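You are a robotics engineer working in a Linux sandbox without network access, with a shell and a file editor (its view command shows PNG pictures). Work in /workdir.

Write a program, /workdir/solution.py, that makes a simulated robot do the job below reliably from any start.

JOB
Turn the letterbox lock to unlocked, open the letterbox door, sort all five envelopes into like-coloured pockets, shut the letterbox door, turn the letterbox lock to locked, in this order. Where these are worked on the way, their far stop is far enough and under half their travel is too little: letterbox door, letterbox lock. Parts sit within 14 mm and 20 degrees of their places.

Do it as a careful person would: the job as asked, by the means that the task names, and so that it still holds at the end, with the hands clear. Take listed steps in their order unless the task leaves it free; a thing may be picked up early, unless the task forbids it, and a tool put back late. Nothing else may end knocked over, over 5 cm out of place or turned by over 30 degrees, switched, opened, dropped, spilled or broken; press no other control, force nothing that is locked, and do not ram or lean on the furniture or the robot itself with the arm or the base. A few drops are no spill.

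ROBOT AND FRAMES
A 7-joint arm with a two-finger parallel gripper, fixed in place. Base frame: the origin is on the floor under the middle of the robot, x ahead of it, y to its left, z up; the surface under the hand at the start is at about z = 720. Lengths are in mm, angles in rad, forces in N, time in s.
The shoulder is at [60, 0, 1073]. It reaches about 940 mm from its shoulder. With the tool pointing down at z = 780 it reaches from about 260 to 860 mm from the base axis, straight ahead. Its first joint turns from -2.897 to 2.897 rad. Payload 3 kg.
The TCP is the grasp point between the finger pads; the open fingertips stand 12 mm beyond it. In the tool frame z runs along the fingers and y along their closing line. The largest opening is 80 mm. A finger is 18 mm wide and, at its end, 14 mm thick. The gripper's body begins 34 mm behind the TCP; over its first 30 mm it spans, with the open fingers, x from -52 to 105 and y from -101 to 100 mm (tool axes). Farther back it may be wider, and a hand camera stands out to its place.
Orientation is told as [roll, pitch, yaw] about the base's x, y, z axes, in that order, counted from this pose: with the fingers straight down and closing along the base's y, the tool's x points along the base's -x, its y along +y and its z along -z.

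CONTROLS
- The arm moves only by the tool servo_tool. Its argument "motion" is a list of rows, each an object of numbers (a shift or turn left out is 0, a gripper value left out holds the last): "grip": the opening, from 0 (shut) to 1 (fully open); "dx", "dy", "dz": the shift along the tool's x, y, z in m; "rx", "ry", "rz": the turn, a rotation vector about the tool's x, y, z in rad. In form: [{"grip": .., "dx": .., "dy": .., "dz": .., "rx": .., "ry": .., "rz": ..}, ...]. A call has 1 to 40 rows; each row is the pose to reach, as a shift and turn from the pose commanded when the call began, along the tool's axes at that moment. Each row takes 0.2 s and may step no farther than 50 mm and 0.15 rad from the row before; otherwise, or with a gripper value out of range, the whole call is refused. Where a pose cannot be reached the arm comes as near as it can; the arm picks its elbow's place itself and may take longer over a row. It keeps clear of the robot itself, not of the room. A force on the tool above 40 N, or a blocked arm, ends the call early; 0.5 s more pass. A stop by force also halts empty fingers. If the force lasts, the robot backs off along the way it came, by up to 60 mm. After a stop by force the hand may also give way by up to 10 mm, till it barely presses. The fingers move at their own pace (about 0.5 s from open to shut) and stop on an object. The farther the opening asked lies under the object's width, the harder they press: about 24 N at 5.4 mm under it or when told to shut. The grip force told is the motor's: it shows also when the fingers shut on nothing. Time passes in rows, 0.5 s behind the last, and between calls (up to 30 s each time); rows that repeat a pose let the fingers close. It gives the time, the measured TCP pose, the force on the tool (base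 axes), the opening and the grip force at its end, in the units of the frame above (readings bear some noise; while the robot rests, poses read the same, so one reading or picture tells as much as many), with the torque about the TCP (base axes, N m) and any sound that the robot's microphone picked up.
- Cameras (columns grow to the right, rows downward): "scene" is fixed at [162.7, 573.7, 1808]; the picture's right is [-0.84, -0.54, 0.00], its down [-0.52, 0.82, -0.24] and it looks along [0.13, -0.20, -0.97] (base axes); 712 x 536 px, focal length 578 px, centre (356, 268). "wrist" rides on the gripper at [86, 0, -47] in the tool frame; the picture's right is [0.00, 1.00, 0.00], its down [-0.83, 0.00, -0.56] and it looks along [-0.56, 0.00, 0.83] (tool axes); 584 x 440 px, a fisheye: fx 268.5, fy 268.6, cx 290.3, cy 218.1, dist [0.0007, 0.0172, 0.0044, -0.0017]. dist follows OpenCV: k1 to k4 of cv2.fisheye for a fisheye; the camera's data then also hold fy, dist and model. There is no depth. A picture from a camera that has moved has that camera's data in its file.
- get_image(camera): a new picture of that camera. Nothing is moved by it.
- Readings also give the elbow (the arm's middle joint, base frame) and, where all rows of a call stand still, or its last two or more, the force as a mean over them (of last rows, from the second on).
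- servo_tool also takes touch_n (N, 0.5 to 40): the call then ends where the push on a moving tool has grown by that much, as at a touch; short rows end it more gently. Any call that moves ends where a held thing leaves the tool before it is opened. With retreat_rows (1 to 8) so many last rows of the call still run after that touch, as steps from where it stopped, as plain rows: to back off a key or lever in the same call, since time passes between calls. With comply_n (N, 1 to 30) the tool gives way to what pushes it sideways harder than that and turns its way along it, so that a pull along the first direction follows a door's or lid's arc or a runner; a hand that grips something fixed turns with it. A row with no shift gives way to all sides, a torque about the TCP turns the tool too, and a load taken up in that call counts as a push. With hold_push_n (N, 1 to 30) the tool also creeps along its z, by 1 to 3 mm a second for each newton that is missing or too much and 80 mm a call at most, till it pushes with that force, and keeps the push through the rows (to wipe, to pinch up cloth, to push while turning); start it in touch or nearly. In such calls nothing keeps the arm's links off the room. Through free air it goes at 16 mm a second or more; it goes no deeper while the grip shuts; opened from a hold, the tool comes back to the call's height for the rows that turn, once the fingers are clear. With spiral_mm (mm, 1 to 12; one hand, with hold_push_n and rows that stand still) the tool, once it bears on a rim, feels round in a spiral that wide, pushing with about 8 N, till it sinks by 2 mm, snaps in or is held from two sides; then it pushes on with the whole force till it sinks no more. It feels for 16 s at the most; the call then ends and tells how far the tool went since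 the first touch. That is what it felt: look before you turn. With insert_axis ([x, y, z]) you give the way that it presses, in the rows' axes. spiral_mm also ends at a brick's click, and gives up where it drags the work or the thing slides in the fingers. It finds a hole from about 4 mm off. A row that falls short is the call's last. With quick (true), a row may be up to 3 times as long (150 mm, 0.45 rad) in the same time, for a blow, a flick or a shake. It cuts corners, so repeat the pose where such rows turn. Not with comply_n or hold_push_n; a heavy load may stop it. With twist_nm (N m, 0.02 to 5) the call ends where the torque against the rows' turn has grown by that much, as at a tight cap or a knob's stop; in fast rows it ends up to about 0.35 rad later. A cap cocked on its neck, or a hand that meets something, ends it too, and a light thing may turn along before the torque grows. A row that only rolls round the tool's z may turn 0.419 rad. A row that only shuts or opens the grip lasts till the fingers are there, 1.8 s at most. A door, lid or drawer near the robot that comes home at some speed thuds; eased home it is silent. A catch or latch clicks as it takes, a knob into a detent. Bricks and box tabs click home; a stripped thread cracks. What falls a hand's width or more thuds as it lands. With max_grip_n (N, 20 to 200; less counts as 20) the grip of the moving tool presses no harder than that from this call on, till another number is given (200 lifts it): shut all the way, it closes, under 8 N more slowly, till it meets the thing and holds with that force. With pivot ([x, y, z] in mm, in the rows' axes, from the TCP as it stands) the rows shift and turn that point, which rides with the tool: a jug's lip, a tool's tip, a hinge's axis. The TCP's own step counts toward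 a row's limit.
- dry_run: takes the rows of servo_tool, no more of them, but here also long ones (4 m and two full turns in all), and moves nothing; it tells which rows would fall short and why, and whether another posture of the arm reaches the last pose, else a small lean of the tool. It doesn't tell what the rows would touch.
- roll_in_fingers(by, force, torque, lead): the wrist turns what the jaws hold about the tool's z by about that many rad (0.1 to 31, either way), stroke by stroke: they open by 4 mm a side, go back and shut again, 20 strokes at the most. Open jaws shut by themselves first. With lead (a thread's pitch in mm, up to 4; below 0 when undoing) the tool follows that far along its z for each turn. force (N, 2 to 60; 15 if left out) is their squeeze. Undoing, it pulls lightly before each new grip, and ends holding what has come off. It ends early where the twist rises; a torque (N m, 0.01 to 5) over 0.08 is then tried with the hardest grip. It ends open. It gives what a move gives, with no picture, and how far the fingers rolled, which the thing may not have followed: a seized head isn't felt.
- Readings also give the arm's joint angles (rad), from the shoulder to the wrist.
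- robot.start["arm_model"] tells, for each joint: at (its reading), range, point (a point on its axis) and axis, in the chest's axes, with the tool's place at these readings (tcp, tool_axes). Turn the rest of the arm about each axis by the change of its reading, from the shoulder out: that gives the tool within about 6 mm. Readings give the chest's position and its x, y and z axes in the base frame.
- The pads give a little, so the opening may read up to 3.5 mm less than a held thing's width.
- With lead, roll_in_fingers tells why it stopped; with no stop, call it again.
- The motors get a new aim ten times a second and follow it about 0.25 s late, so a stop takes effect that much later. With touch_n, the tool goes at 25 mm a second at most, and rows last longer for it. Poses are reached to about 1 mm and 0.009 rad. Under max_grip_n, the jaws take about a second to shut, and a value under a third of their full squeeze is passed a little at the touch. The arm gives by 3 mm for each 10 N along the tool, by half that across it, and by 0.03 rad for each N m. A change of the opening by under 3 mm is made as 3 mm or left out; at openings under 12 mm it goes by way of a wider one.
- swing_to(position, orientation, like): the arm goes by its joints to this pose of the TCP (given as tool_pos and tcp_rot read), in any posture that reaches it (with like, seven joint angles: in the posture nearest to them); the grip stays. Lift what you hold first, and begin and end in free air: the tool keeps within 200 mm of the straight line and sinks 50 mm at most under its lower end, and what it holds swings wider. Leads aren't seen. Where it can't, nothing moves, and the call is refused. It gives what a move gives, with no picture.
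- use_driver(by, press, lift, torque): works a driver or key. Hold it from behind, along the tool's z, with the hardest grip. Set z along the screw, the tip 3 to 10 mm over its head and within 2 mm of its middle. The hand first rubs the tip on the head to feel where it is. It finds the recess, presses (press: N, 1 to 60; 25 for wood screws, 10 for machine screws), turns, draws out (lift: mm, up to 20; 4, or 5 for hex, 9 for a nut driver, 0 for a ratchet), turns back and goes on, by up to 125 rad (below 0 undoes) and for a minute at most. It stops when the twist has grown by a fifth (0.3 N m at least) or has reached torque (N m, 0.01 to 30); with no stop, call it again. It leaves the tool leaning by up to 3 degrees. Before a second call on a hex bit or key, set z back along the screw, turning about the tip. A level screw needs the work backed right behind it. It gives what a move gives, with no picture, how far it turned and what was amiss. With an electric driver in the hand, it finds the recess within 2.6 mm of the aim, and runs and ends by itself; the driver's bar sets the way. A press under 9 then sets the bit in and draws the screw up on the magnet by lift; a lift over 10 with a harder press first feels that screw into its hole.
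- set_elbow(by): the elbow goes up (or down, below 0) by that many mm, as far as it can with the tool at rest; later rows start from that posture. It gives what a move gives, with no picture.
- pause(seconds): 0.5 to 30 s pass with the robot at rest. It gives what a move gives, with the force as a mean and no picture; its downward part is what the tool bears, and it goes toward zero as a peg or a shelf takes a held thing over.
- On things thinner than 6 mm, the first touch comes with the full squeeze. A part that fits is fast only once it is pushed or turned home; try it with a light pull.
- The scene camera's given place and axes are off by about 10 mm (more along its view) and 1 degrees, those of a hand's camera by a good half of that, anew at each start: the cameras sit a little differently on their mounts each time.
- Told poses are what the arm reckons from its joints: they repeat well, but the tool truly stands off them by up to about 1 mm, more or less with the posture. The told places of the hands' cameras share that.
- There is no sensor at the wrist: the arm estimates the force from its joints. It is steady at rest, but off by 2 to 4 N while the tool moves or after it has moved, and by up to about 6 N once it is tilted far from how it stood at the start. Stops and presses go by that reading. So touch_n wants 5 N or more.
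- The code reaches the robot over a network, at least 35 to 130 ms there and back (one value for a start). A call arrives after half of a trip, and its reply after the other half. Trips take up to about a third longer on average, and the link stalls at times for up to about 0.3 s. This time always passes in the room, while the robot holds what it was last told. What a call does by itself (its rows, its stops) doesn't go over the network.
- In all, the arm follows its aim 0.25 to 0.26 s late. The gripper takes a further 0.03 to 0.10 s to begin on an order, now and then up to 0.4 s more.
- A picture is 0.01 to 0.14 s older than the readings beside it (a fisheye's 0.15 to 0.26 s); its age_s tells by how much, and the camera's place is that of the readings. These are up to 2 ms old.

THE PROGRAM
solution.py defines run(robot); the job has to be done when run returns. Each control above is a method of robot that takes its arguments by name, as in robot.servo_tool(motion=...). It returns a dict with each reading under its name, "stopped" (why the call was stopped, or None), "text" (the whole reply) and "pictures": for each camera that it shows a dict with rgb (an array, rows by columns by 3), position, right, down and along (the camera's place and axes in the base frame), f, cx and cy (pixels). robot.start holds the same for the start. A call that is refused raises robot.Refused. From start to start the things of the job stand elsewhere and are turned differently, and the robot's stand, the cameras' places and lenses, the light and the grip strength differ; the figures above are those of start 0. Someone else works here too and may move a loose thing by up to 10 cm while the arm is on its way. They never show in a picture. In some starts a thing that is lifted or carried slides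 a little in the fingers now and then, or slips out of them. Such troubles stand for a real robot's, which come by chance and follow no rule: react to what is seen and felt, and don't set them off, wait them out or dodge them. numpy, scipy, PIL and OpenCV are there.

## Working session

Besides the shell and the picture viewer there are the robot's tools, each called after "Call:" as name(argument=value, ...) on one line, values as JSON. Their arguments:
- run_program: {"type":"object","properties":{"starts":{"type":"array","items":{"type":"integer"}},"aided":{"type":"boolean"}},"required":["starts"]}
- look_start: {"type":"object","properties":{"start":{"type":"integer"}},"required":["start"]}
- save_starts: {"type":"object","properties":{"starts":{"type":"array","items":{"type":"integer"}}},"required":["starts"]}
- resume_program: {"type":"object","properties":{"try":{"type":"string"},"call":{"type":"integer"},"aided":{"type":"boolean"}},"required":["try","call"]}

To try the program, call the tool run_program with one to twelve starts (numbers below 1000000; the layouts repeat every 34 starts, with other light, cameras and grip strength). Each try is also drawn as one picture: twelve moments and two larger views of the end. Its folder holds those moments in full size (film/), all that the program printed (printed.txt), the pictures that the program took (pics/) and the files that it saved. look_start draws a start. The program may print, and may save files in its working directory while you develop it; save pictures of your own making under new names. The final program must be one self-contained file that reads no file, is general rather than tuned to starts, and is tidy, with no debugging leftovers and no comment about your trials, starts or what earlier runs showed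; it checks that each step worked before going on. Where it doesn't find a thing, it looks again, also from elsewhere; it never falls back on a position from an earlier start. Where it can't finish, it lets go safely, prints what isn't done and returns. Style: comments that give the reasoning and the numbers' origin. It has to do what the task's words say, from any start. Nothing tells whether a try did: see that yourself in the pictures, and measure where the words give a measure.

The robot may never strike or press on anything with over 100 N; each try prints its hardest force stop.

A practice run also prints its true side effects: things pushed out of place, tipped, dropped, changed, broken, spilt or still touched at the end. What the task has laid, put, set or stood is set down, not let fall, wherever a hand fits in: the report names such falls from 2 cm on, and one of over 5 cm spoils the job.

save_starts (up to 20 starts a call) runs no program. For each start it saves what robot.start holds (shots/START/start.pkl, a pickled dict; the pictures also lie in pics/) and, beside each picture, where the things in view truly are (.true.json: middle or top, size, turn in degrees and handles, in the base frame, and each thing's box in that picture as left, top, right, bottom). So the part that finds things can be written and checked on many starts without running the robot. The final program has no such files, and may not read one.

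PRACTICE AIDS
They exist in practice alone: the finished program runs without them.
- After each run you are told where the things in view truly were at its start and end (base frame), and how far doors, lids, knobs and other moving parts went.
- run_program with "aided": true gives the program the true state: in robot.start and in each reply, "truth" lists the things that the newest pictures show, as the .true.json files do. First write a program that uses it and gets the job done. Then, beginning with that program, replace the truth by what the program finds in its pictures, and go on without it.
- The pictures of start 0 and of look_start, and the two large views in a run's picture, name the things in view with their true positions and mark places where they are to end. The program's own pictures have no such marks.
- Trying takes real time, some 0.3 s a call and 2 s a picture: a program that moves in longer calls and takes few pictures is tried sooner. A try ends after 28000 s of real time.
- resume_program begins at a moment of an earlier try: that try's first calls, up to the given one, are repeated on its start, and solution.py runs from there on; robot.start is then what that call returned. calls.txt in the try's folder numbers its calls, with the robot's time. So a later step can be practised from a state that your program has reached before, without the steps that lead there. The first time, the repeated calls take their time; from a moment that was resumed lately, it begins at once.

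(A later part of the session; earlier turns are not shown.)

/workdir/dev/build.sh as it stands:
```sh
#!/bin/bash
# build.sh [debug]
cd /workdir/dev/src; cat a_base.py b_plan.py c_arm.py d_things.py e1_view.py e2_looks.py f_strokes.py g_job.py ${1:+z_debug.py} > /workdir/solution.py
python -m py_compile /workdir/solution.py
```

Call:
run_program(starts=[100,101,102,103,104,105,106,107,108,109,110,111], aided=false)

```text
start 100: the program ran to its end; ended at 656 s after 385 calls; force stops 0; side effects: none; picture: runs/046_start100/film.png
truly, at the start (base frame, mm): letterbox door middle [677.0, 275.0, 858.0], turned to 0.0 degrees (shut 0.0, open 112.0); sorting rack middle [697.0, -77.0, 776.0], turned 162.0 degrees; red envelope middle [437.0, -80.0, 781.0], turned -66.0 degrees; purple envelope middle [379.0, -106.0, 781.0], turned -66.0 degrees; orange envelope middle [466.0, -67.0, 781.0], turned -66.0 degrees; teal envelope middle [408.0, -93.0, 781.0], turned -66.0 degrees; black key middle [645.0, 224.0, 863.0], turned -24.0 degrees; letterbox middle [717.0, 257.0, 866.0], turned -114.0 degrees; letter stand middle [419.0, -88.0, 738.0], turned -66.0 degrees
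truly, at the end (base frame, mm): letterbox lock middle [658.0, 207.0, 863.0], turned to 1.1 degrees (shut 0.0, open 90.0); letterbox door middle [677.0, 271.0, 858.0], turned to 0.0 degrees (shut 0.0, open 112.0); sorting rack middle [697.0, -77.0, 776.0], turned 162.0 degrees; brown envelope middle [712.0, -19.0, 791.0], turned 162.0 degrees; red envelope middle [703.0, -51.0, 796.0], turned 162.0 degrees; purple envelope middle [697.0, -83.0, 806.0], turned 162.0 degrees; orange envelope middle [686.0, -113.0, 816.0], turned 162.0 degrees; teal envelope middle [678.0, -144.0, 826.0], turned 162.0 degrees; black key middle [647.0, 220.0, 863.0], turned -21.0 degrees; letterbox middle [718.0, 255.0, 866.0], turned -112.0 degrees
truly, parts that move: letterbox door turns from 0 (shut) to 112 (open) degrees: 0 at the start, 0 to 112 on the way, 0 at the end; letterbox lock turns from 0 (shut) to 90 (open) degrees: 0 at the start, 0 to 88.8 on the way, 1.1 at the end

start 101: the program ran to its end; ended at 706 s after 408 calls; force stops 0; side effects: none; picture: runs/046_start101/film.png
truly, at the start (base frame, mm): letterbox door middle [675.0, 241.0, 858.0], turned to 0.0 degrees (shut 0.0, open 112.0); sorting rack middle [780.0, -116.0, 776.0], turned 83.0 degrees; red envelope middle [485.0, -109.0, 781.0], turned -67.0 degrees; purple envelope middle [426.0, -134.0, 781.0], turned -67.0 degrees; orange envelope middle [515.0, -97.0, 781.0], turned -67.0 degrees; teal envelope middle [456.0, -121.0, 781.0], turned -67.0 degrees; black key middle [636.0, 196.0, 863.0], turned -32.0 degrees; letterbox middle [712.0, 218.0, 866.0], turned -122.0 degrees
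truly, at the end (base frame, mm): letterbox lock middle [643.0, 189.0, 863.0], turned to 0.0 degrees (shut 0.0, open 90.0); letterbox door middle [676.0, 247.0, 858.0], turned to 0.0 degrees (shut 0.0, open 112.0); sorting rack middle [779.0, -116.0, 776.0], turned 83.0 degrees; brown envelope middle [827.0, -124.0, 791.0], turned 83.0 degrees; red envelope middle [797.0, -116.0, 796.0], turned -97.0 degrees; purple envelope middle [764.0, -117.0, 806.0], turned 83.0 degrees; orange envelope middle [733.0, -111.0, 816.0], turned 83.0 degrees; teal envelope middle [701.0, -108.0, 826.0], turned 83.0 degrees; black key middle [634.0, 204.0, 863.0], turned -35.0 degrees; letterbox middle [712.0, 222.0, 866.0], turned -125.0 degrees
truly, parts that move: letterbox door turns from 0 (shut) to 112 (open) degrees: 0 at the start, 0 to 112 on the way, 0 at the end; letterbox lock turns from 0 (shut) to 90 (open) degrees: 0 at the start, 0 to 89.8 on the way, 0 at the end; letter scale tare button slides from 0 (shut) to 2 (open) mm: -0 at the start, -0 to -0 on the way, -0 at the end

start 102: the program ran to its end; ended at 726 s after 436 calls; force stops 0; side effects: none; picture: runs/046_start102/film.png
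truly, at the start (base frame, mm): letterbox lock middle [376.0, 550.0, 863.0], turned to 0.0 degrees (shut 0.0, open 90.0); letterbox door middle [343.0, 609.0, 858.0], turned to 0.0 degrees (shut 0.0, open 112.0); sorting rack middle [605.0, 412.0, 776.0], turned 56.0 degrees; red envelope middle [371.0, 281.0, 781.0], turned -50.0 degrees; purple envelope middle [322.0, 240.0, 781.0], turned -50.0 degrees; orange envelope middle [396.0, 302.0, 781.0], turned -50.0 degrees; teal envelope middle [347.0, 261.0, 781.0], turned -50.0 degrees; black key middle [358.0, 552.0, 863.0], turned 23.0 degrees; letter stand middle [356.0, 269.0, 738.0], turned -50.0 degrees; letterbox middle [384.0, 627.0, 866.0], turned -67.0 degrees
truly, at the end (base frame, mm): letterbox lock middle [375.0, 555.0, 863.0], turned to 0.6 degrees (shut 0.0, open 90.0); letterbox door middle [343.0, 614.0, 858.0], turned to 0.1 degrees (shut 0.0, open 112.0); sorting rack middle [605.0, 412.0, 776.0], turned 56.0 degrees; brown envelope middle [655.0, 379.0, 791.0], turned 56.0 degrees; red envelope middle [630.0, 401.0, 796.0], turned 56.0 degrees; purple envelope middle [601.0, 415.0, 806.0], turned 56.0 degrees; orange envelope middle [574.0, 432.0, 816.0], turned -124.0 degrees; teal envelope middle [547.0, 450.0, 826.0], turned -124.0 degrees; black key middle [357.0, 556.0, 863.0], turned 22.0 degrees; letterbox middle [384.0, 631.0, 866.0], turned -68.0 degrees; letter stand middle [358.0, 271.0, 738.0], turned -50.0 degrees
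truly, parts that move: letterbox lock turns from 0 (shut) to 90 (open) degrees: 0 at the start, 0 to 88.5 on the way, 0.6 at the end; letterbox door turns from 0 (shut) to 112 (open) degrees: 0 at the start, 0 to 112 on the way, 0.1 at the end; letter scale tare button slides from 0 (shut) to 2 (open) mm: -0 at the start, -0 to -0 on the way, -0 at the end

start 103: the program ran to its end; ended at 711 s after 417 calls; force stops 0; side effects: none; picture: runs/046_start103/film.png
truly, at the start (base frame, mm): letterbox door middle [346.0, 665.0, 858.0], turned to 0.0 degrees (shut 0.0, open 112.0); sorting rack middle [624.0, 547.0, 776.0], turned 74.0 degrees; red envelope middle [516.0, 308.0, 781.0], turned -56.0 degrees; purple envelope middle [463.0, 273.0, 781.0], turned -56.0 degrees; orange envelope middle [543.0, 326.0, 781.0], turned -56.0 degrees; teal envelope middle [489.0, 290.0, 781.0], turned -56.0 degrees; black key middle [385.0, 620.0, 863.0], turned 49.0 degrees; letterbox middle [375.0, 699.0, 866.0], turned -41.0 degrees
truly, at the end (base frame, mm): letterbox lock middle [405.0, 631.0, 863.0], turned to 2.1 degrees (shut 0.0, open 90.0); letterbox door middle [349.0, 668.0, 858.0], turned to 0.0 degrees (shut 0.0, open 112.0); sorting rack middle [624.0, 547.0, 776.0], turned 74.0 degrees; brown envelope middle [682.0, 530.0, 791.0], turned 74.0 degrees; red envelope middle [651.0, 541.0, 796.0], turned 74.0 degrees; purple envelope middle [619.0, 546.0, 806.0], turned 74.0 degrees; orange envelope middle [589.0, 561.0, 816.0], turned -106.0 degrees; teal envelope middle [559.0, 569.0, 826.0], turned -106.0 degrees; black key middle [389.0, 624.0, 863.0], turned 51.0 degrees; letterbox middle [377.0, 702.0, 866.0], turned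 -40.0 degrees; letter stand middle [499.0, 297.0, 738.0], turned -56.0 degrees
truly, parts that move: letterbox door turns from 0 (shut) to 112 (open) degrees: 0 at the start, 0 to 112 on the way, 0 at the end; letterbox lock turns from 0 (shut) to 90 (open) degrees: 0 at the start, 0 to 88.5 on the way, 2.1 at the end; letter scale tare button slides from 0 (shut) to 2 (open) mm: -0 at the start, -0 to -0 on the way, -0 at the end

start 104: the program ran to its end; ended at 721 s after 420 calls; force stops 0; side effects: none; picture: runs/046_start104/film.png
truly, at the start (base frame, mm): letterbox door middle [315.0, 694.0, 858.0], turned to 0.0 degrees (shut 0.0, open 112.0); sorting rack middle [556.0, 554.0, 776.0], turned 23.0 degrees; red envelope middle [368.0, 416.0, 781.0], turned -56.0 degrees; purple envelope middle [315.0, 380.0, 781.0], turned -56.0 degrees; orange envelope middle [394.0, 434.0, 781.0], turned -56.0 degrees; teal envelope middle [342.0, 398.0, 781.0], turned -56.0 degrees; letter stand middle [352.0, 405.0, 738.0], turned -56.0 degrees
truly, at the end (base frame, mm): letterbox lock middle [358.0, 646.0, 863.0], turned to 3.1 degrees (shut 0.0, open 90.0); letterbox door middle [315.0, 697.0, 858.0], turned to 0.0 degrees (shut 0.0, open 112.0); sorting rack middle [556.0, 554.0, 776.0], turned 23.0 degrees; brown envelope middle [581.0, 500.0, 791.0], turned 23.0 degrees; red envelope middle [567.0, 530.0, 796.0], turned 23.0 degrees; purple envelope middle [550.0, 558.0, 806.0], turned -157.0 degrees; orange envelope middle [544.0, 590.0, 816.0], turned -157.0 degrees; teal envelope middle [529.0, 618.0, 826.0], turned 23.0 degrees; black key middle [341.0, 643.0, 863.0], turned 34.0 degrees; letterbox middle [351.0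, 722.0, 866.0], turned -55.0 degrees; letter stand middle [353.0, 405.0, 738.0], turned -55.0 degrees
truly, parts that move: letterbox door turns from 0 (shut) to 112 (open) degrees: 0 at the start, 0 to 112 on the way, 0 at the end; letterbox lock turns from 0 (shut) to 90 (open) degrees: 0 at the start, 0 to 87.4 on the way, 3.1 at the end

start 105: the program ran to its end; ended at 775 s after 437 calls; force stops 0; side effects: none; picture: runs/046_start105/film.png
truly, at the start (base frame, mm): letterbox lock middle [441.0, 520.0, 863.0], turned to 0.0 degrees (shut 0.0, open 90.0); letterbox door middle [382.0, 552.0, 858.0], turned to 0.0 degrees (shut 0.0, open 112.0); sorting rack middle [594.0, 335.0, 776.0], turned 137.0 degrees; brown envelope middle [417.0, 590.0, 832.0], turned -124.0 degrees; red envelope middle [559.0, 106.0, 781.0], turned -54.0 degrees; purple envelope middle [508.0, 69.0, 781.0], turned -54.0 degrees; orange envelope middle [585.0, 125.0, 781.0], turned -54.0 degrees; teal envelope middle [534.0, 87.0, 781.0], turned -54.0 degrees; letter stand middle [544.0, 95.0, 738.0], turned -54.0 degrees; black key middle [425.0, 511.0, 863.0], turned 56.0 degrees
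truly, at the end (base frame, mm): letterbox lock middle [435.0, 523.0, 863.0], turned to 0.5 degrees (shut 0.0, open 90.0); letterbox door middle [377.0, 556.0, 858.0], turned to 0.0 degrees (shut 0.0, open 112.0); sorting rack middle [594.0, 335.0, 776.0], turned 137.0 degrees; brown envelope middle [632.0, 381.0, 791.0], turned -43.0 degrees; red envelope middle [610.0, 356.0, 796.0], turned 137.0 degrees; purple envelope middle [585.0, 336.0, 806.0], turned -43.0 degrees; orange envelope middle [564.0, 311.0, 816.0], turned -43.0 degrees; teal envelope middle [541.0, 289.0, 826.0], turned -43.0 degrees; black key middle [420.0, 515.0, 863.0], turned 55.0 degrees; letterbox middle [403.0, 592.0, 866.0], turned -35.0 degrees
truly, parts that move: letterbox lock turns from 0 (shut) to 90 (open) degrees: 0 at the start, 0 to 89.7 on the way, 0.5 at the end; letterbox door turns from 0 (shut) to 112 (open) degrees: 0 at the start, 0 to 112 on the way, 0 at the end

start 106: the program ran to its end; ended at 779 s after 446 calls; force stops 0; side effects: none; picture: runs/046_start106/film.png
truly, at the start (base frame, mm): letterbox lock middle [355.0, 641.0, 863.0], turned to 0.0 degrees (shut 0.0, open 90.0); letterbox door middle [324.0, 700.0, 858.0], turned to 0.0 degrees (shut 0.0, open 112.0); sorting rack middle [560.0, 536.0, 776.0], turned 46.0 degrees; red envelope middle [351.0, 354.0, 781.0], turned -41.0 degrees; purple envelope middle [310.0, 306.0, 781.0], turned -41.0 degrees; orange envelope middle [372.0, 379.0, 781.0], turned -41.0 degrees; teal envelope middle [330.0, 330.0, 781.0], turned -41.0 degrees; letter stand middle [339.0, 340.0, 738.0], turned -41.0 degrees; black key middle [338.0, 642.0, 863.0], turned 22.0 degrees; letterbox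 middle [365.0, 717.0, 866.0], turned -68.0 degrees; rubber stamp middle [636.0, 262.0, 759.0], turned -57.0 degrees
truly, at the end (base frame, mm): letterbox lock middle [351.0, 645.0, 863.0], turned to 0.7 degrees (shut 0.0, open 90.0); letterbox door middle [322.0, 705.0, 858.0], turned to 0.0 degrees (shut 0.0, open 112.0); sorting rack middle [560.0, 536.0, 776.0], turned 46.0 degrees; brown envelope middle [605.0, 496.0, 791.0], turned 46.0 degrees; red envelope middle [580.0, 518.0, 796.0], turned 46.0 degrees; purple envelope middle [558.0, 541.0, 806.0], turned -134.0 degrees; orange envelope middle [534.0, 562.0, 816.0], turned -134.0 degrees; teal envelope middle [512.0, 586.0, 826.0], turned -134.0 degrees; black key middle [334.0, 647.0, 863.0], turned 20.0 degrees; letterbox middle [364.0, 720.0, 866.0], turned -70.0 degrees; letter stand middle [339.0, 339.0, 738.0], turned -40.0 degrees
truly, parts that move: letterbox lock turns from 0 (shut) to 90 (open) degrees: 0 at the start, 0 to 89.6 on the way, 0.7 at the end; letterbox door turns from 0 (shut) to 112 (open) degrees: 0 at the start, 0 to 110.5 on the way, 0 at the end

start 107: the program ran to its end; ended at 658 s after 387 calls; force stops 0; side effects: none; picture: runs/046_start107/film.png
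truly, at the start (base frame, mm): letterbox door middle [416.0, 624.0, 858.0], turned to 0.0 degrees (shut 0.0, open 112.0); sorting rack middle [643.0, 409.0, 776.0], turned -9.0 degrees; brown envelope middle [468.0, 626.0, 832.0], turned -169.0 degrees; red envelope middle [470.0, 215.0, 781.0], turned -54.0 degrees; purple envelope middle [418.0, 177.0, 781.0], turned -54.0 degrees; orange envelope middle [496.0, 234.0, 781.0], turned -54.0 degrees; teal envelope middle [444.0, 196.0, 781.0], turned -54.0 degrees; black key middle [418.0, 565.0, 863.0], turned 11.0 degrees; letter stand middle [454.0, 204.0, 738.0], turned -54.0 degrees; letterbox middle [459.0, 632.0, 866.0], turned -79.0 degrees
truly, at the end (base frame, mm): letterbox lock middle [439.0, 558.0, 863.0], turned to 0.7 degrees (shut 0.0, open 90.0); letterbox door middle [418.0, 622.0, 858.0], turned to 0.0 degrees (shut 0.0, open 112.0); sorting rack middle [643.0, 409.0, 776.0], turned -9.0 degrees; brown envelope middle [634.0, 350.0, 791.0], turned -9.0 degrees; red envelope middle [638.0, 383.0, 797.0], turned -9.0 degrees; purple envelope middle [642.0, 415.0, 806.0], turned -9.0 degrees; orange envelope middle [650.0, 446.0, 817.0], turned -9.0 degrees; teal envelope middle [649.0, 478.0, 827.0], turned -9.0 degrees; black key middle [422.0, 562.0, 863.0], turned 12.0 degrees; letterbox middle [462.0, 631.0, 866.0], turned -78.0 degrees
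truly, parts that move: letterbox door turns from 0 (shut) to 112 (open) degrees: 0 at the start, 0 to 111.3 on the way, 0 at the end; letterbox lock turns from 0 (shut) to 90 (open) degrees: 0 at the start, 0 to 89.6 on the way, 0.7 at the end

start 108: the program ran to its end; ended at 697 s after 402 calls; force stops 1, the hardest at 40 N; side effects: none; picture: runs/046_start108/film.png
truly, at the start (base frame, mm): letterbox lock middle [344.0, 650.0, 863.0], turned to 0.0 degrees (shut 0.0, open 90.0); letterbox door middle [318.0, 712.0, 858.0], turned to 0.0 degrees (shut 0.0, open 112.0); sorting rack middle [603.0, 531.0, 776.0], turned -19.0 degrees; red envelope middle [422.0, 410.0, 781.0], turned -32.0 degrees; purple envelope middle [387.0, 356.0, 781.0], turned -32.0 degrees; orange envelope middle [439.0, 437.0, 781.0], turned -32.0 degrees; teal envelope middle [404.0, 383.0, 781.0], turned -32.0 degrees; letter stand middle [411.0, 394.0, 738.0], turned -32.0 degrees; black key middle [327.0, 653.0, 863.0], turned 17.0 degrees; letterbox middle [361.0, 725.0, 866.0], turned -73.0 degrees
truly, at the end (base frame, mm): letterbox lock middle [344.0, 653.0, 863.0], turned to 1.6 degrees (shut 0.0, open 90.0); letterbox door middle [319.0, 715.0, 858.0], turned to 0.1 degrees (shut 0.0, open 112.0); sorting rack middle [603.0, 531.0, 776.0], turned -19.0 degrees; brown envelope middle [582.0, 475.0, 791.0], turned -19.0 degrees; red envelope middle [598.0, 504.0, 796.0], turned -19.0 degrees; purple envelope middle [602.0, 537.0, 806.0], turned -19.0 degrees; orange envelope middle [616.0, 566.0, 816.0], turned -19.0 degrees; teal envelope middle [626.0, 596.0, 826.0], turned -19.0 degrees; black key middle [327.0, 656.0, 863.0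], turned 15.0 degrees; letterbox middle [362.0, 727.0, 866.0], turned -74.0 degrees; letter stand middle [412.0, 395.0, 738.0], turned -32.0 degrees
truly, parts that move: letterbox lock turns from 0 (shut) to 90 (open) degrees: 0 at the start, 0 to 87.8 on the way, 1.6 at the end; letterbox door turns from 0 (shut) to 112 (open) degrees: 0 at the start, 0 to 112 on the way, 0.1 at the end

start 109: the program ran to its end; ended at 792 s after 453 calls; force stops 0; side effects: none; picture: runs/046_start109/film.png
truly, at the start (base frame, mm): letterbox lock middle [352.0, 497.0, 863.0], turned to 0.0 degrees (shut 0.0, open 90.0); letterbox door middle [310.0, 549.0, 858.0], turned to 0.0 degrees (shut 0.0, open 112.0); sorting rack middle [563.0, 358.0, 776.0], turned 130.0 degrees; red envelope middle [413.0, 240.0, 781.0], turned -54.0 degrees; purple envelope middle [361.0, 202.0, 781.0], turned -54.0 degrees; orange envelope middle [439.0, 259.0, 781.0], turned -54.0 degrees; teal envelope middle [387.0, 221.0, 781.0], turned -54.0 degrees; letter stand middle [397.0, 229.0, 738.0], turned -54.0 degrees; black key middle [334.0, 495.0, 863.0], turned 33.0 degrees; letterbox middle [348.0, 573.0, 866.0], turned -57.0 degrees; rubber stamp middle [707.0, 120.0, 759.0], turned -57.0 degrees
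truly, at the end (base frame, mm): letterbox lock middle [358.0, 496.0, 863.0], turned to 2.3 degrees (shut 0.0, open 90.0); letterbox door middle [315.0, 547.0, 858.0], turned to 0.0 degrees (shut 0.0, open 112.0); sorting rack middle [563.0, 358.0, 776.0], turned 130.0 degrees; brown envelope middle [607.0, 398.0, 791.0], turned -50.0 degrees; red envelope middle [584.0, 374.0, 796.0], turned 130.0 degrees; purple envelope middle [561.0, 352.0, 806.0], turned 130.0 degrees; orange envelope middle [532.0, 336.0, 817.0], turned -50.0 degrees; teal envelope middle [508.0, 315.0, 826.0], turned -50.0 degrees; black key middle [341.0, 494.0, 863.0], turned 33.0 degrees; letterbox middle [352.0, 572.0, 866.0], turned -56.0 degrees; letter stand middle [398.0, 229.0, 738.0], turned -53.0 degrees
truly, parts that move: letterbox lock turns from 0 (shut) to 90 (open) degrees: 0 at the start, 0 to 87.8 on the way, 2.3 at the end; letterbox door turns from 0 (shut) to 112 (open) degrees: 0 at the start, 0 to 112 on the way, 0 at the end

start 110: the program ran to its end; ended at 719 s after 426 calls; force stops 0; side effects: none; picture: runs/046_start110/film.png
truly, at the start (base frame, mm): letterbox lock middle [323.0, 505.0, 863.0], turned to 0.0 degrees (shut 0.0, open 90.0); letterbox door middle [260.0, 529.0, 858.0], turned to 0.0 degrees (shut 0.0, open 112.0); sorting rack middle [561.0, 373.0, 776.0], turned -62.0 degrees; red envelope middle [426.0, 196.0, 781.0], turned -70.0 degrees; purple envelope middle [366.0, 174.0, 781.0], turned -70.0 degrees; orange envelope middle [456.0, 206.0, 781.0], turned -70.0 degrees; teal envelope middle [396.0, 185.0, 781.0], turned -70.0 degrees; letter stand middle [408.0, 189.0, 738.0], turned -70.0 degrees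; rubber stamp middle [672.0, 156.0, 759.0], turned -57.0 degrees
truly, at the end (base frame, mm): letterbox lock middle [330.0, 508.0, 863.0], turned to 2.1 degrees (shut 0.0, open 90.0); letterbox door middle [266.0, 530.0, 858.0], turned to 0.0 degrees (shut 0.0, open 112.0); sorting rack middle [561.0, 373.0, 776.0], turned -62.0 degrees; brown envelope middle [507.0, 348.0, 791.0], turned -62.0 degrees; red envelope middle [538.0, 361.0, 796.0], turned -62.0 degrees; purple envelope middle [567.0, 374.0, 806.0], turned -62.0 degrees; orange envelope middle [595.0, 389.0, 816.0], turned -62.0 degrees; teal envelope middle [624.0, 404.0, 826.0], turned -62.0 degrees; black key middle [316.0, 497.0, 863.0], turned 65.0 degrees; letterbox middle [285.0, 571.0, 866.0], turned -25.0 degrees; letter stand middle [408.0, 190.0, 738.0], turned -70.0 degrees
truly, parts that move: letterbox lock turns from 0 (shut) to 90 (open) degrees: 0 at the start, 0 to 87.9 on the way, 2.1 at the end; letterbox door turns from 0 (shut) to 112 (open) degrees: 0 at the start, 0 to 111.6 on the way, 0 at the end; letter scale tare button slides from 0 (shut) to 2 (open) mm: -0 at the start, -0 to -0 on the way, -0 at the end

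start 111: the program ran to its end; ended at 747 s after 438 calls; force stops 0; side effects: none; picture: runs/046_start111/film.png
truly, at the start (base frame, mm): letterbox door middle [390.0, 614.0, 858.0], turned to 0.0 degrees (shut 0.0, open 112.0); sorting rack middle [686.0, 497.0, 776.0], turned 120.0 degrees; brown envelope middle [419.0, 658.0, 832.0], turned -115.0 degrees; red envelope middle [480.0, 265.0, 781.0], turned -71.0 degrees; purple envelope middle [419.0, 244.0, 781.0], turned -71.0 degrees; orange envelope middle [510.0, 275.0, 781.0], turned -71.0 degrees; teal envelope middle [449.0, 254.0, 781.0], turned -71.0 degrees; black key middle [440.0, 581.0, 863.0], turned 65.0 degrees; letterbox middle [409.0, 654.0, 866.0], turned -25.0 degrees
truly, at the end (base frame, mm): letterbox lock middle [454.0, 596.0, 863.0], turned to 2.5 degrees (shut 0.0, open 90.0); letterbox door middle [390.0, 617.0, 858.0], turned to 0.0 degrees (shut 0.0, open 112.0); sorting rack middle [686.0, 497.0, 776.0], turned 120.0 degrees; brown envelope middle [728.0, 520.0, 791.0], turned 120.0 degrees; red envelope middle [702.0, 504.0, 796.0], turned -60.0 degrees; purple envelope middle [674.0, 487.0, 806.0], turned 120.0 degrees; orange envelope middle [645.0, 474.0, 816.0], turned 120.0 degrees; teal envelope middle [620.0, 453.0, 826.0], turned 120.0 degrees; black key middle [440.0, 585.0, 863.0], turned 65.0 degrees; letterbox middle [409.0, 658.0, 866.0], turned -24.0 degrees; letter stand middle [461.0, 258.0, 738.0], turned -71.0 degrees
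truly, parts that move: letterbox door turns from 0 (shut) to 112 (open) degrees: 0 at the start, 0 to 112 on the way, 0 at the end; letterbox lock turns from 0 (shut) to 90 (open) degrees: 0 at the start, 0 to 87.3 on the way, 2.5 at the end; letter scale tare button slides from 0 (shut) to 2 (open) mm: -0 at the start, -0 to -0 on the way, -0 at the end; top drawer slides from 0 (shut) to 380 (open) mm: 0 at the start, 0 to 0 on the way, 0 at the end
```

```bash
cd /workdir; cmp solution.py dev/solution_u1.py && echo "solution.py unchanged"; for d in runs/046_start*; do echo "$d: printed $(wc -c < $d/printed.txt) bytes"; cat $d/printed.txt; done; ls runs/046_start108; head -5 runs/046_start108/calls.txt; grep -n -i "stop\|force\|left the" runs/046_start*/calls.txt | head -40
```

```text
solution.py unchanged
runs/046_start100: printed 0 bytes
runs/046_start101: printed 0 bytes
runs/046_start102: printed 0 bytes
runs/046_start103: printed 0 bytes
runs/046_start104: printed 0 bytes
runs/046_start105: printed 0 bytes
runs/046_start106: printed 0 bytes
runs/046_start107: printed 0 bytes
runs/046_start108: printed 0 bytes
runs/046_start109: printed 0 bytes
runs/046_start110: printed 0 bytes
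runs/046_start111: printed 0 bytes
calls.txt
film
film.png
pics
printed.txt
solution.py
1 2.0 s servo_tool
2 3.4 s swing_to
3 4.7 s swing_to
4 6.0 s pause
5 6.1 s get_image
```

View /workdir/runs/046_start108/film.png

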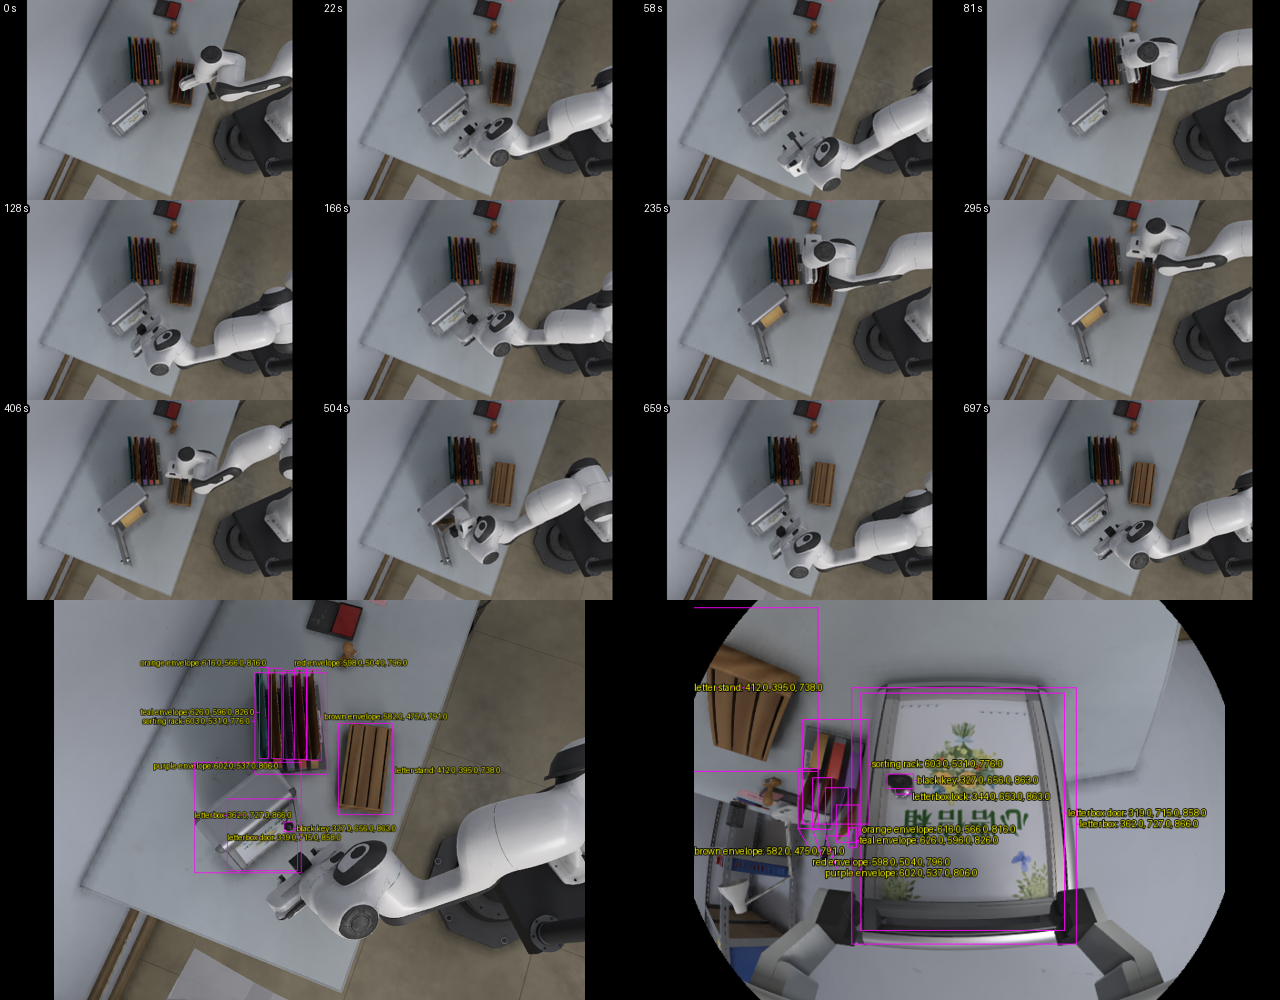

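```bash
cd /workdir; python - <<'EOF'
for s in (108,104):
    L=[l.split() for l in open(f'runs/046_start{s}/calls.txt')]
    out=[]
    for l in L:
        out.append({'servo_tool':'s','swing_to':'w','pause':'','get_image':f'[{l[0]}@{float(l[1]):.0f}]'}.get(l[3],l[3]))
    print(s,''.join(out)); print()
EOF
cat dev/src/z_debug.py | cut -c1-200; cat dev/rep.py | head -60
```

```text
108 sww[5@6]ww[9@12]swwww[16@24]ww[20@28]ww[24@33]w[27@36]wwwwwww[36@48]wwww[42@56]swww[48@66]swww[54@74]swwwwwww[64@90]wws[69@98]sssssss[78@120]sww[83@126]wws[88@132]sssssss[97@154]sw[101@159]ws[105@163]sssssss[114@182]swwwwwwwwsssssswwww[135@225]swwwwwww[145@241]sw[149@247]sssssssww[160@266]sssssssww[171@285]swww[177@293]sw[181@298]sssssssww[192@317]sssssssw[202@335]swww[208@343]sw[212@350]sssssssww[223@368]sssssssw[233@386]swww[239@395]sw[243@401]sssssssww[254@420]sssssssw[264@437]swwwwwwww[275@454]wwww[281@463]ssssss[289@483]swwww[296@492]ww[300@497]ssssssswwww[313@524]sssw[319@539]sssssssww[330@563]swwwwwwww[341@579]swwwwsssssswwwwwww[361@623]sw[365@627]ws[369@633]sssssss[378@655]sww[383@661]wws[388@668]sssssss[397@690]sww[402@696]

104 sw[4@4]w[7@9]swww[13@20]www[18@27]ww[22@31]w[25@34]ww[29@40]www[34@47]wwwwwwwww[45@63]wwww[51@70]swwww[58@81]swww[64@90]swwwww[72@102]wwwws[79@111]ssssssss[89@138]sw[93@142]wwwwws[101@154]sssssss[110@172]swwwwwwwwwsssssswwww[132@217]swwwww[140@229]sw[144@235]ssssssswww[156@255]sssssssw[166@273]www[171@280]sww[176@287]sw[180@292]ssssssswww[192@312]ssssssswwwwww[207@338]swww[213@346]swwwww[221@361]ssssssswwwwwwwww[239@390]sssssssww[250@409]swww[256@417]sw[260@423]ssssssswwww[273@446]sssssssw[283@462]swwwwwwww[294@480]wwwww[301@491]ssssss[309@511]swwww[316@521]ww[320@526]ssssssswwwwwwwwwww[340@569]ssswwww[349@590]sssssssww[360@613]www[365@620]swwwwwww[375@636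]swwwsssssswwwwwwww[395@678]sw[399@682]wws[404@689]sssssss[413@711]swwww[420@720]



# ---------------- debug wrapper (practice only)
import pickle,sys,time,traceback
TRUTH={};N=[0];J=[None]
np.set_printoptions(precision=1,suppress=True,linewidth=200)
def log(*a): print(*a,file=open('log.txt','a'))
def _upd(r):
    tr=r.get('truth')
    if tr:
        for t in (tr['things'] if isinstance(tr,dict) else tr): TRUTH[t['name']]=t
def caller(k=2):
    return '.'.join(f.name for f in traceback.extract_stack() if f.name not in('caller','attempt','run','w','_look','<module>','<lambda>','_run','sort','find_things') and 'solution' in f.filename)
def state():
    t=TRUTH;b=t.get('letterbox',{})
    return f"t{J[0].arm.reply['time_s']:.0f} op{J[0].arm.opening} box{b.get('centre')} {b.get('yaw')} {b.get('tilt')} door {t.get('letterbox door',{}).get('now')} lock {t.get('letterbox lock',{}).get(
class Spy:
    def __init__(s,r): s.r=r;s.start=r.start;s.Refused=r.Refused;_upd(r.start)
    def __getattr__(s,n):
        def f(**k):
            try: r=getattr(s.r,n)(**k)
            except s.r.Refused as e: log('REFUSED',n,str(e)[:150]);raise
            _upd(r)
            if r.get('stopped'): log('STOP',caller(),r['stopped'][:100],r.get('wrist_force'),r.get('tool_pos'))
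            if r.get('sound'): log('SOUND',caller(),r['sound'])
            if n=='get_image': s.pic=dict(r['pictures'][k['camera']])
            return r
        return f
_lk=Job.look
def _look(s):
    v=_lk(s);p=s.robot.pic;tag=caller().replace('.','-').replace('_','');im=p.pop('rgb');n=f'v{N[0]:02d}_{tag}_wrist';N[0]+=1
    p.update(T=s.arm.told,q=s.arm.joints,opening=s.arm.opening,truth=dict(TRUTH),pose=v.pose,at=dict(s.at),hand=s.arm.pose,door=s.door,untaken=list(s.untaken),side=s.side)
    cv2.imwrite(n+'.png',im[...,::-1]);pickle.dump(p,open(n+'.pkl','wb'));log('look',n[:-6],state());return v
Job.look=_look
LAST=[0]
_fit=fit
def fit(*a,**k):
    r=_fit(*a,**k);LAST[0]=r[1]
    if sys._getframe(1).f_code.co_name not in('track','<genexpr>','<listcomp>'): log('  fit',sys._getframe(1).f_code.co_name,round(r[1],2))
    return r
_track=track
def track(*a,**k):
    r=_track(*a,**k);LAST[0]=r[1]
    if sys._getframe(1).f_code.co_name=='place': log('  placetrack',round(r[1],2),np.round(apart(r[0],a[2]),1))
    return r
def terr(s,name):
    b=TRUTH.get({BOX:'letterbox',RACK:'sorting rack',STAND:'letter stand'}[name])
    if not b or name not in s.at: return ''
    D=inv(on_table(*b['centre'][:2],b['yaw']))@s.at[name];return f'err{D[:3,3]} {yaw_of(D):.1f}'
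def lerr(s):
    e=TRUTH.get('brown envelope')
    if not e: return ''
    return f"corner{s.letter[:3,3]} err{(inv(s.at[BOX]@s.letter@shift(-60,-115))@[*e['centre'],1])[:3]} tilt {e['tilt']} lean {np.degrees(np.arcsin(-s.letter[2,2])):.1f} slew {np.degrees(np.arctan2(-s
def wrap(name,after):
    f=getattr(Job,name)
    def w(s,*a,**k):
        try: r=f(s,*a,**k)
        except Trouble as e:
            if not getattr(e,'said',0): e.said=1;log('TROUBLE',caller(),name,e,round(LAST[0],2))
            raise
        if after: log('  '+name,after(s,r,*a))
        return r
    setattr(Job,name,w)
wrap('measure',lambda s,r,n,*a:f'{n} q{LAST[0]:.2f} moved {r:.1f} {terr(s,n)} door {s.door:.1f}')
wrap('survey',lambda s,r:[terr(s,n) for n in s.at])
wrap('calibrate',lambda s,r:f'{terr(s,BOX)} mount{s.mount[:3,3]} offs{np.degrees(s.arm.offsets)*10}')
wrap('see_key',lambda s,r:f'out {s.key_out:.1f} key {s.key:.1f}')
wrap('see_letter',lambda s,r,*a:f'{r} {lerr(s)}')
wrap('work_key',lambda s,r,*a:state());wrap('swing_door',lambda s,r,*a:state());wrap('choose_side',lambda s,r:s.side)
wrap('enter',lambda s,r,*a:f'{caller()} {r}')
for n in 'set_lock open_door take_card take_letter steepen_grip place sort part_cards locate confirm check_hold back_off put_down'.split(): wrap(n,None)
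_bw=Job.best_way_in
def bw(s,*a):
    r=_bw(s,*a)
    if sys._getframe(1).f_code.co_name not in('take_card','choose_side'): log('  way',a[0],round(r[0],1),r[1:])
    return r
Job.best_way_in=bw
_in=Job.__init__
def init(s,robot): J[0]=s;_in(s,robot)
Job.__init__=init
_run=run
def run(robot):
    t=time.process_time();_run(Spy(robot));log('END',state(),'cpu',round(time.process_time()-t))
"""compact report of run folders"""
import sys,glob,re,numpy as np
for d in sorted(sum((glob.glob(f'/workdir/runs/{a}*') for a in sys.argv[1:]),[])):
    try: L=open(d+'/log.txt').read().split('\n')
    except OSError: print(d,'no log');continue
    def nums(l): return [float(x) for x in re.findall(r'-?\d+\.?\d*',l)]
    o=d.split('/')[-1]
    for n in('letterbox','rack','stand'):
        M=[nums(l) for l in L if l.startswith('  measure '+n)];E=np.array([m[2:6] for m in M if len(m)==7])
        if M: o+=f' |{n[:3]} q{min(m[0] for m in M):.2f} mv{max(m[1] for m in M[1:] or M):.0f}'+(f' e{np.abs(E).max(0).round(1).tolist()}'.replace(' ','').replace('e',' e') if len(E) else '')
    for k in('see_key','see_card','in_pocket','see_open_door'):
        q=[nums(l)[0] for l in L if l.startswith('  fit '+k)][::1+(k=='see_key')]
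        if q: o+=f' {k[-4:]}{min(q):.2f}'
    o+=' keys '+' '.join(l.split()[-1] for l in L if l.startswith('  see_key'))
    print(o)
    print('    ',*[re.sub(r'\s+',' ',l.strip())[:130] for l in L if l.startswith(('  calibrate','END'))],*[re.sub(r'\s+',' ',l[17:]) for l in L if l.startswith('  see_letter True')][-1:],sep=' | ')
    for l in [l.replace('the force on the tool changed by as much as was asked; the commanded pose now lie','touch').replace('; the commanded pose is now the measured one','') for l in L]:
        if l.startswith(('TROUBLE','STOP','REFUSED','SOUND')): print('    ',l[:170])
```

```bash
cd /workdir/dev; ./build.sh debug
```

```text
(no output)
```

Call:
run_program(starts=[108], aided=true)

```text
start 108: the program ran to its end; ended at 613 s after 365 calls; force stops 0; side effects: none; picture: runs/047_start108/film.png
truly, at the start (base frame, mm): letterbox lock middle [344.0, 650.0, 863.0], turned to 0.0 degrees (shut 0.0, open 90.0); letterbox door middle [318.0, 712.0, 858.0], turned to 0.0 degrees (shut 0.0, open 112.0); sorting rack middle [603.0, 531.0, 776.0], turned -19.0 degrees; red envelope middle [422.0, 410.0, 781.0], turned -32.0 degrees; purple envelope middle [387.0, 356.0, 781.0], turned -32.0 degrees; orange envelope middle [439.0, 437.0, 781.0], turned -32.0 degrees; teal envelope middle [404.0, 383.0, 781.0], turned -32.0 degrees; letter stand middle [411.0, 394.0, 738.0], turned -32.0 degrees; black key middle [327.0, 653.0, 863.0], turned 17.0 degrees; letterbox middle [361.0, 725.0, 866.0], turned -73.0 degrees
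truly, at the end (base frame, mm): letterbox lock middle [148.0, 815.0, 855.0], turned to 87.7 degrees (shut 0.0, open 90.0); letterbox door middle [208.0, 815.0, 858.0], turned to 110.8 degrees (shut 0.0, open 112.0); sorting rack middle [603.0, 531.0, 776.0], turned -19.0 degrees; brown envelope middle [580.0, 475.0, 791.0], turned -19.0 degrees; red envelope middle [597.0, 505.0, 796.0], turned -19.0 degrees; purple envelope middle [603.0, 537.0, 806.0], turned -19.0 degrees; orange envelope middle [611.0, 568.0, 816.0], turned -19.0 degrees; teal envelope middle [623.0, 598.0, 826.0], turned -19.0 degrees; letterbox middle [357.0, 731.0, 866.0], turned -76.0 degrees; letter stand middle [412.0, 394.0, 738.0], turned -32.0 degrees
truly, parts that move: letterbox lock turns from 0 (shut) to 90 (open) degrees: 0 at the start, 0 to 87.7 on the way, 87.7 at the end; letterbox door turns from 0 (shut) to 112 (open) degrees: 0 at the start, 0 to 112 on the way, 110.8 at the end
Not done: shut the door (the letterbox is out of reach).
Not begun: lock the letterbox.
```

```bash
cd /workdir/dev; ./build.sh; cmp ../solution.py solution_u1.py && echo clean; python rep.py 047; grep -n "STOP\|way " ../runs/047_start108/log.txt | cut -c1-260
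```

```text
clean
047_start108 |let q0.62 mv9 e[3.1,2.0,3.0,2.0] |rac q0.44 mv3 e[1.7,3.8,0.0,1.4] |sta q0.47 mv4 e[3.9,3.4,0.0,0.4] _key0.90 card0.56 cket0.81 door0.91 keys 0.1 42.8 43.4 88.1 88.7 87.6
     | calibrate err[-2.5 -0.1 2.9] -0.2 mount[ 0.5 -2.6 8.9] offs[ 0. -1.7 -1. -0.8 -0.1 -1.7 0. ] | END t613 op12.1 box[357.0, 731.0, 866.0] -76.0 0 door 110.8 lock 87.7 cpu 55 |  corner[ 11.3 -95.9 221.7] err[ 4.5 -4. 1. ] tilt 110 lean 19.5 slew 29.6
     TROUBLE swing_door enter the letterbox is out of reach 0.79
     TROUBLE swing_door enter the letterbox is out of reach 0.74
     TROUBLE swing_door enter the letterbox is out of reach 0.76
     TROUBLE swing_door enter the letterbox is out of reach 0.75
81:  way red 4.2 (0, (0, -7, 0))
96:  way purple 3.4 (0, (0, -7, 0))
109:  way orange 3.5 (0, (0, -7, 0))
122:  way teal 3.7 (0, (0, -12.5, 0))
148:  way brown 3.5 (0, (0, -10, 0))
151:  way brown 3.6 (0, (0, -10, 0))
```

```bash
cd /workdir; cmp solution.py dev/solution_u1.py && echo clean; tail -32 runs/047_start108/log.txt | cut -c1-200; cat dev/off.py; python - <<'EOF'
import numpy as np
for d in ('046_start108','047_start108'):
    L=[l.split() for l in open(f'/workdir/runs/{d}/calls.txt')]
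    t=[float(l[1]) for l in L]; o=''
    for i,l in enumerate(L):
        if l[3]=='servo_tool': o+=f' {l[0]}:{t[i]-t[i-1]:.1f}'
        elif l[3]=='get_image': o+=' |'
    print(d,o,'\n')
EOF
```

```text
clean
  measure letterbox q0.64 moved 8.8 err[-2.4  0.4  2.9] -1.5 door 112.0
  fit see_letter 0.29
  fit see_letter 0.81
  see_letter True corner[ 11.5 -95.6 221.1] err[ 5.  -3.5  1.8] tilt 110 lean 19.9 slew 29.5
  enter take_letter 0
look v40_takeletter t503 op80.1 box[357.0, 731.0, 866.0] -76.0 0 door 110.8 lock 87.7
  fit see_letter 0.21
  fit see_letter 0.78
  see_letter True corner[ 11.3 -95.9 221.7] err[ 4.5 -4.   1. ] tilt 110 lean 19.5 slew 29.6
  way brown 3.5 (0, (0, -10, 0))
look v41_steepengrip t531 op0.4 box[357.0, 731.0, 866.0] -76.0 0 door 110.8 lock 87.7
  measure stand q0.90 moved 4.3 err[-3.9  3.2  0. ] -0.2 door 112.0
  way brown 3.6 (0, (0, -10, 0))
  enter place 0
look v42_place t546 op0.4 box[357.0, 731.0, 866.0] -76.0 0 door 110.8 lock 87.7
  placetrack 0.32 [1.3 1.9]
look v43_inpocket-viewsof t568 op79.9 box[357.0, 731.0, 866.0] -76.0 0 door 110.8 lock 87.7
  measure rack q0.44 moved 1.7 err[-0.3  3.6  0. ] -1.0 door 112.0
  fit in_pocket 0.81
look v44_swingdoor-locate-viewsof t584 op79.9 box[357.0, 731.0, 866.0] -76.0 0 door 110.8 lock 87.7
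  measure letterbox q0.79 moved 0.5 err[-2.7  0.3  2.9] -1.5 door 112.0
TROUBLE swing_door enter the letterbox is out of reach 0.79
look v45_swingdoor-locate-viewsof t592 op79.9 box[357.0, 731.0, 866.0] -76.0 0 door 110.8 lock 87.7
  measure letterbox q0.74 moved 1.1 err[-2.9 -0.4  2.8] -1.7 door 112.0
TROUBLE swing_door enter the letterbox is out of reach 0.74
look v46_swingdoor-locate-viewsof t600 op80.1 box[357.0, 731.0, 866.0] -76.0 0 door 110.8 lock 87.7
  measure letterbox q0.76 moved 1.1 err[-2.8  0.3  2.8] -1.9 door 112.0
TROUBLE swing_door enter the letterbox is out of reach 0.76
look v47_swingdoor-locate-viewsof t609 op80.1 box[357.0, 731.0, 866.0] -76.0 0 door 110.8 lock 87.7
  measure letterbox q0.75 moved 0.6 err[-3.1  0.2  2.4] -2.0 door 112.0
TROUBLE swing_door enter the letterbox is out of reach 0.75
END t613 op12.1 box[357.0, 731.0, 866.0] -76.0 0 door 110.8 lock 87.7 cpu 55
exec(open('/workdir/dev/lib.py').read())
import layouts,sys
from multiprocessing import Pool
class R:
    start={'joint angles':[1.335,0.012,0.014,2.231,0.0,0.899,1.351],'tool_pos':[175.3,513.5,1006.3],'tcp_rot':[0,0,0],'opening':80}
def job(s):
    l=layouts.poses(s);j=Job(R);j.at={n:on_table(*l[k][:2],np.degrees(l[k][2])) for n,k in((BOX,'box'),(RACK,'rack'),(STAND,'stand'))};j.door=112;return j
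046_start108  1:-694.5 | | 10:3.0 | | | | | | 43:2.6 | 49:2.1 | 55:1.8 | 67:1.4 | 70:2.4 71:2.6 72:1.6 73:8.6 74:1.6 75:2.3 76:1.8 | 79:2.0 | 86:1.4 | 89:2.4 90:2.6 91:1.5 92:8.7 93:1.5 94:2.2 95:1.8 | 98:2.0 | 103:1.4 | 106:2.4 107:2.6 108:1.6 109:4.8 110:1.5 111:2.2 112:1.8 | 115:2.6 124:3.6 125:8.6 126:1.0 127:2.8 128:1.4 129:1.8 | 136:3.3 | 146:2.8 | 150:3.2 151:2.0 152:1.6 153:1.4 154:1.5 155:2.7 156:1.7 | 161:2.4 162:3.6 163:2.6 164:1.6 165:1.8 166:1.3 167:1.8 | 172:2.2 | 178:2.7 | 182:2.9 183:2.0 184:1.4 185:1.4 186:1.6 187:2.6 188:1.7 | 193:2.3 194:3.6 195:2.6 196:1.6 197:1.8 198:1.2 199:1.8 | 203:2.4 | 209:3.6 | 213:3.6 214:2.0 215:1.4 216:1.4 217:0.8 218:2.4 219:1.8 | 224:2.4 225:3.6 226:2.8 227:1.5 228:1.8 229:1.2 230:1.8 | 234:2.4 | 240:3.6 | 244:3.0 245:2.0 246:1.6 247:1.4 248:1.4 249:2.4 250:1.7 | 255:2.2 256:3.6 257:2.0 258:1.6 259:1.8 260:1.2 261:1.9 | 265:2.2 | | 282:4.0 283:5.0 284:1.7 285:3.2 286:2.5 287:2.2 | 290:1.4 | | 301:2.0 302:2.0 303:2.4 304:2.0 305:1.8 306:4.8 307:2.6 | 314:3.3 315:4.6 316:2.8 | 320:3.3 321:6.0 322:2.6 323:1.6 324:1.8 325:1.2 326:1.8 | 331:2.2 | 342:2.3 347:3.9 348:8.6 349:1.0 350:3.2 351:1.4 352:1.8 | 362:2.1 | 367:1.4 | 370:2.5 371:2.6 372:1.6 373:8.6 374:1.6 375:2.2 376:1.9 | 379:2.1 | 386:1.3 | 389:2.5 390:2.6 391:1.6 392:8.6 393:1.6 394:2.2 395:1.8 | 398:2.1 | 

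047_start108  1:-611.1 | | 10:2.8 | | | | | | 43:2.9 | 49:2.3 | 55:2.0 | 68:1.4 | 71:2.5 72:2.6 73:1.6 74:8.6 75:1.6 76:2.2 77:1.8 | 80:2.0 | 87:1.4 | 90:2.6 91:2.6 92:1.6 93:8.6 94:1.6 95:2.2 96:1.8 | 99:2.0 | 104:1.3 | 107:2.3 108:2.6 109:1.7 110:4.9 111:1.6 112:2.2 113:1.6 | 116:2.6 126:3.6 127:8.7 128:0.9 129:2.8 130:1.4 131:1.8 | 138:3.5 | 148:2.9 | 152:3.2 153:2.0 154:1.6 155:1.4 156:1.4 157:2.6 158:1.8 | 163:2.1 164:3.6 165:2.6 166:1.6 167:1.8 168:1.2 169:1.8 | 174:2.1 | 180:2.7 | 184:2.9 185:1.8 186:1.6 187:1.4 188:1.4 189:2.6 190:1.8 | 195:2.5 196:3.6 197:2.6 198:2.0 199:1.8 200:1.4 201:1.8 | 205:2.3 | 211:3.3 | 215:3.7 216:1.8 217:2.4 218:1.4 219:1.4 220:2.3 221:1.8 | 226:2.4 227:3.6 228:2.6 229:2.4 230:1.8 231:1.4 232:1.8 | 236:2.2 | 242:3.3 | 246:2.7 247:1.8 248:1.6 249:1.4 250:1.4 251:2.4 252:1.8 | 257:2.3 258:3.6 259:1.9 260:1.6 261:1.8 262:1.4 263:1.8 | 267:2.1 | | 285:5.0 286:5.0 287:1.6 288:3.2 289:2.4 290:2.2 | 293:1.4 | | 304:1.9 305:2.0 306:2.4 307:1.6 308:1.6 309:4.8 310:2.6 | 318:3.3 319:4.4 320:2.9 | 324:2.3 325:6.0 326:2.6 327:1.5 328:1.8 329:1.2 330:1.8 | 335:2.3 | 346:2.3 347:1.8 348:1.8 | 352:2.5 353:1.9 354:1.8 | 358:2.5 359:1.8 360:1.8 | 364:2.4 365:1.9 
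```

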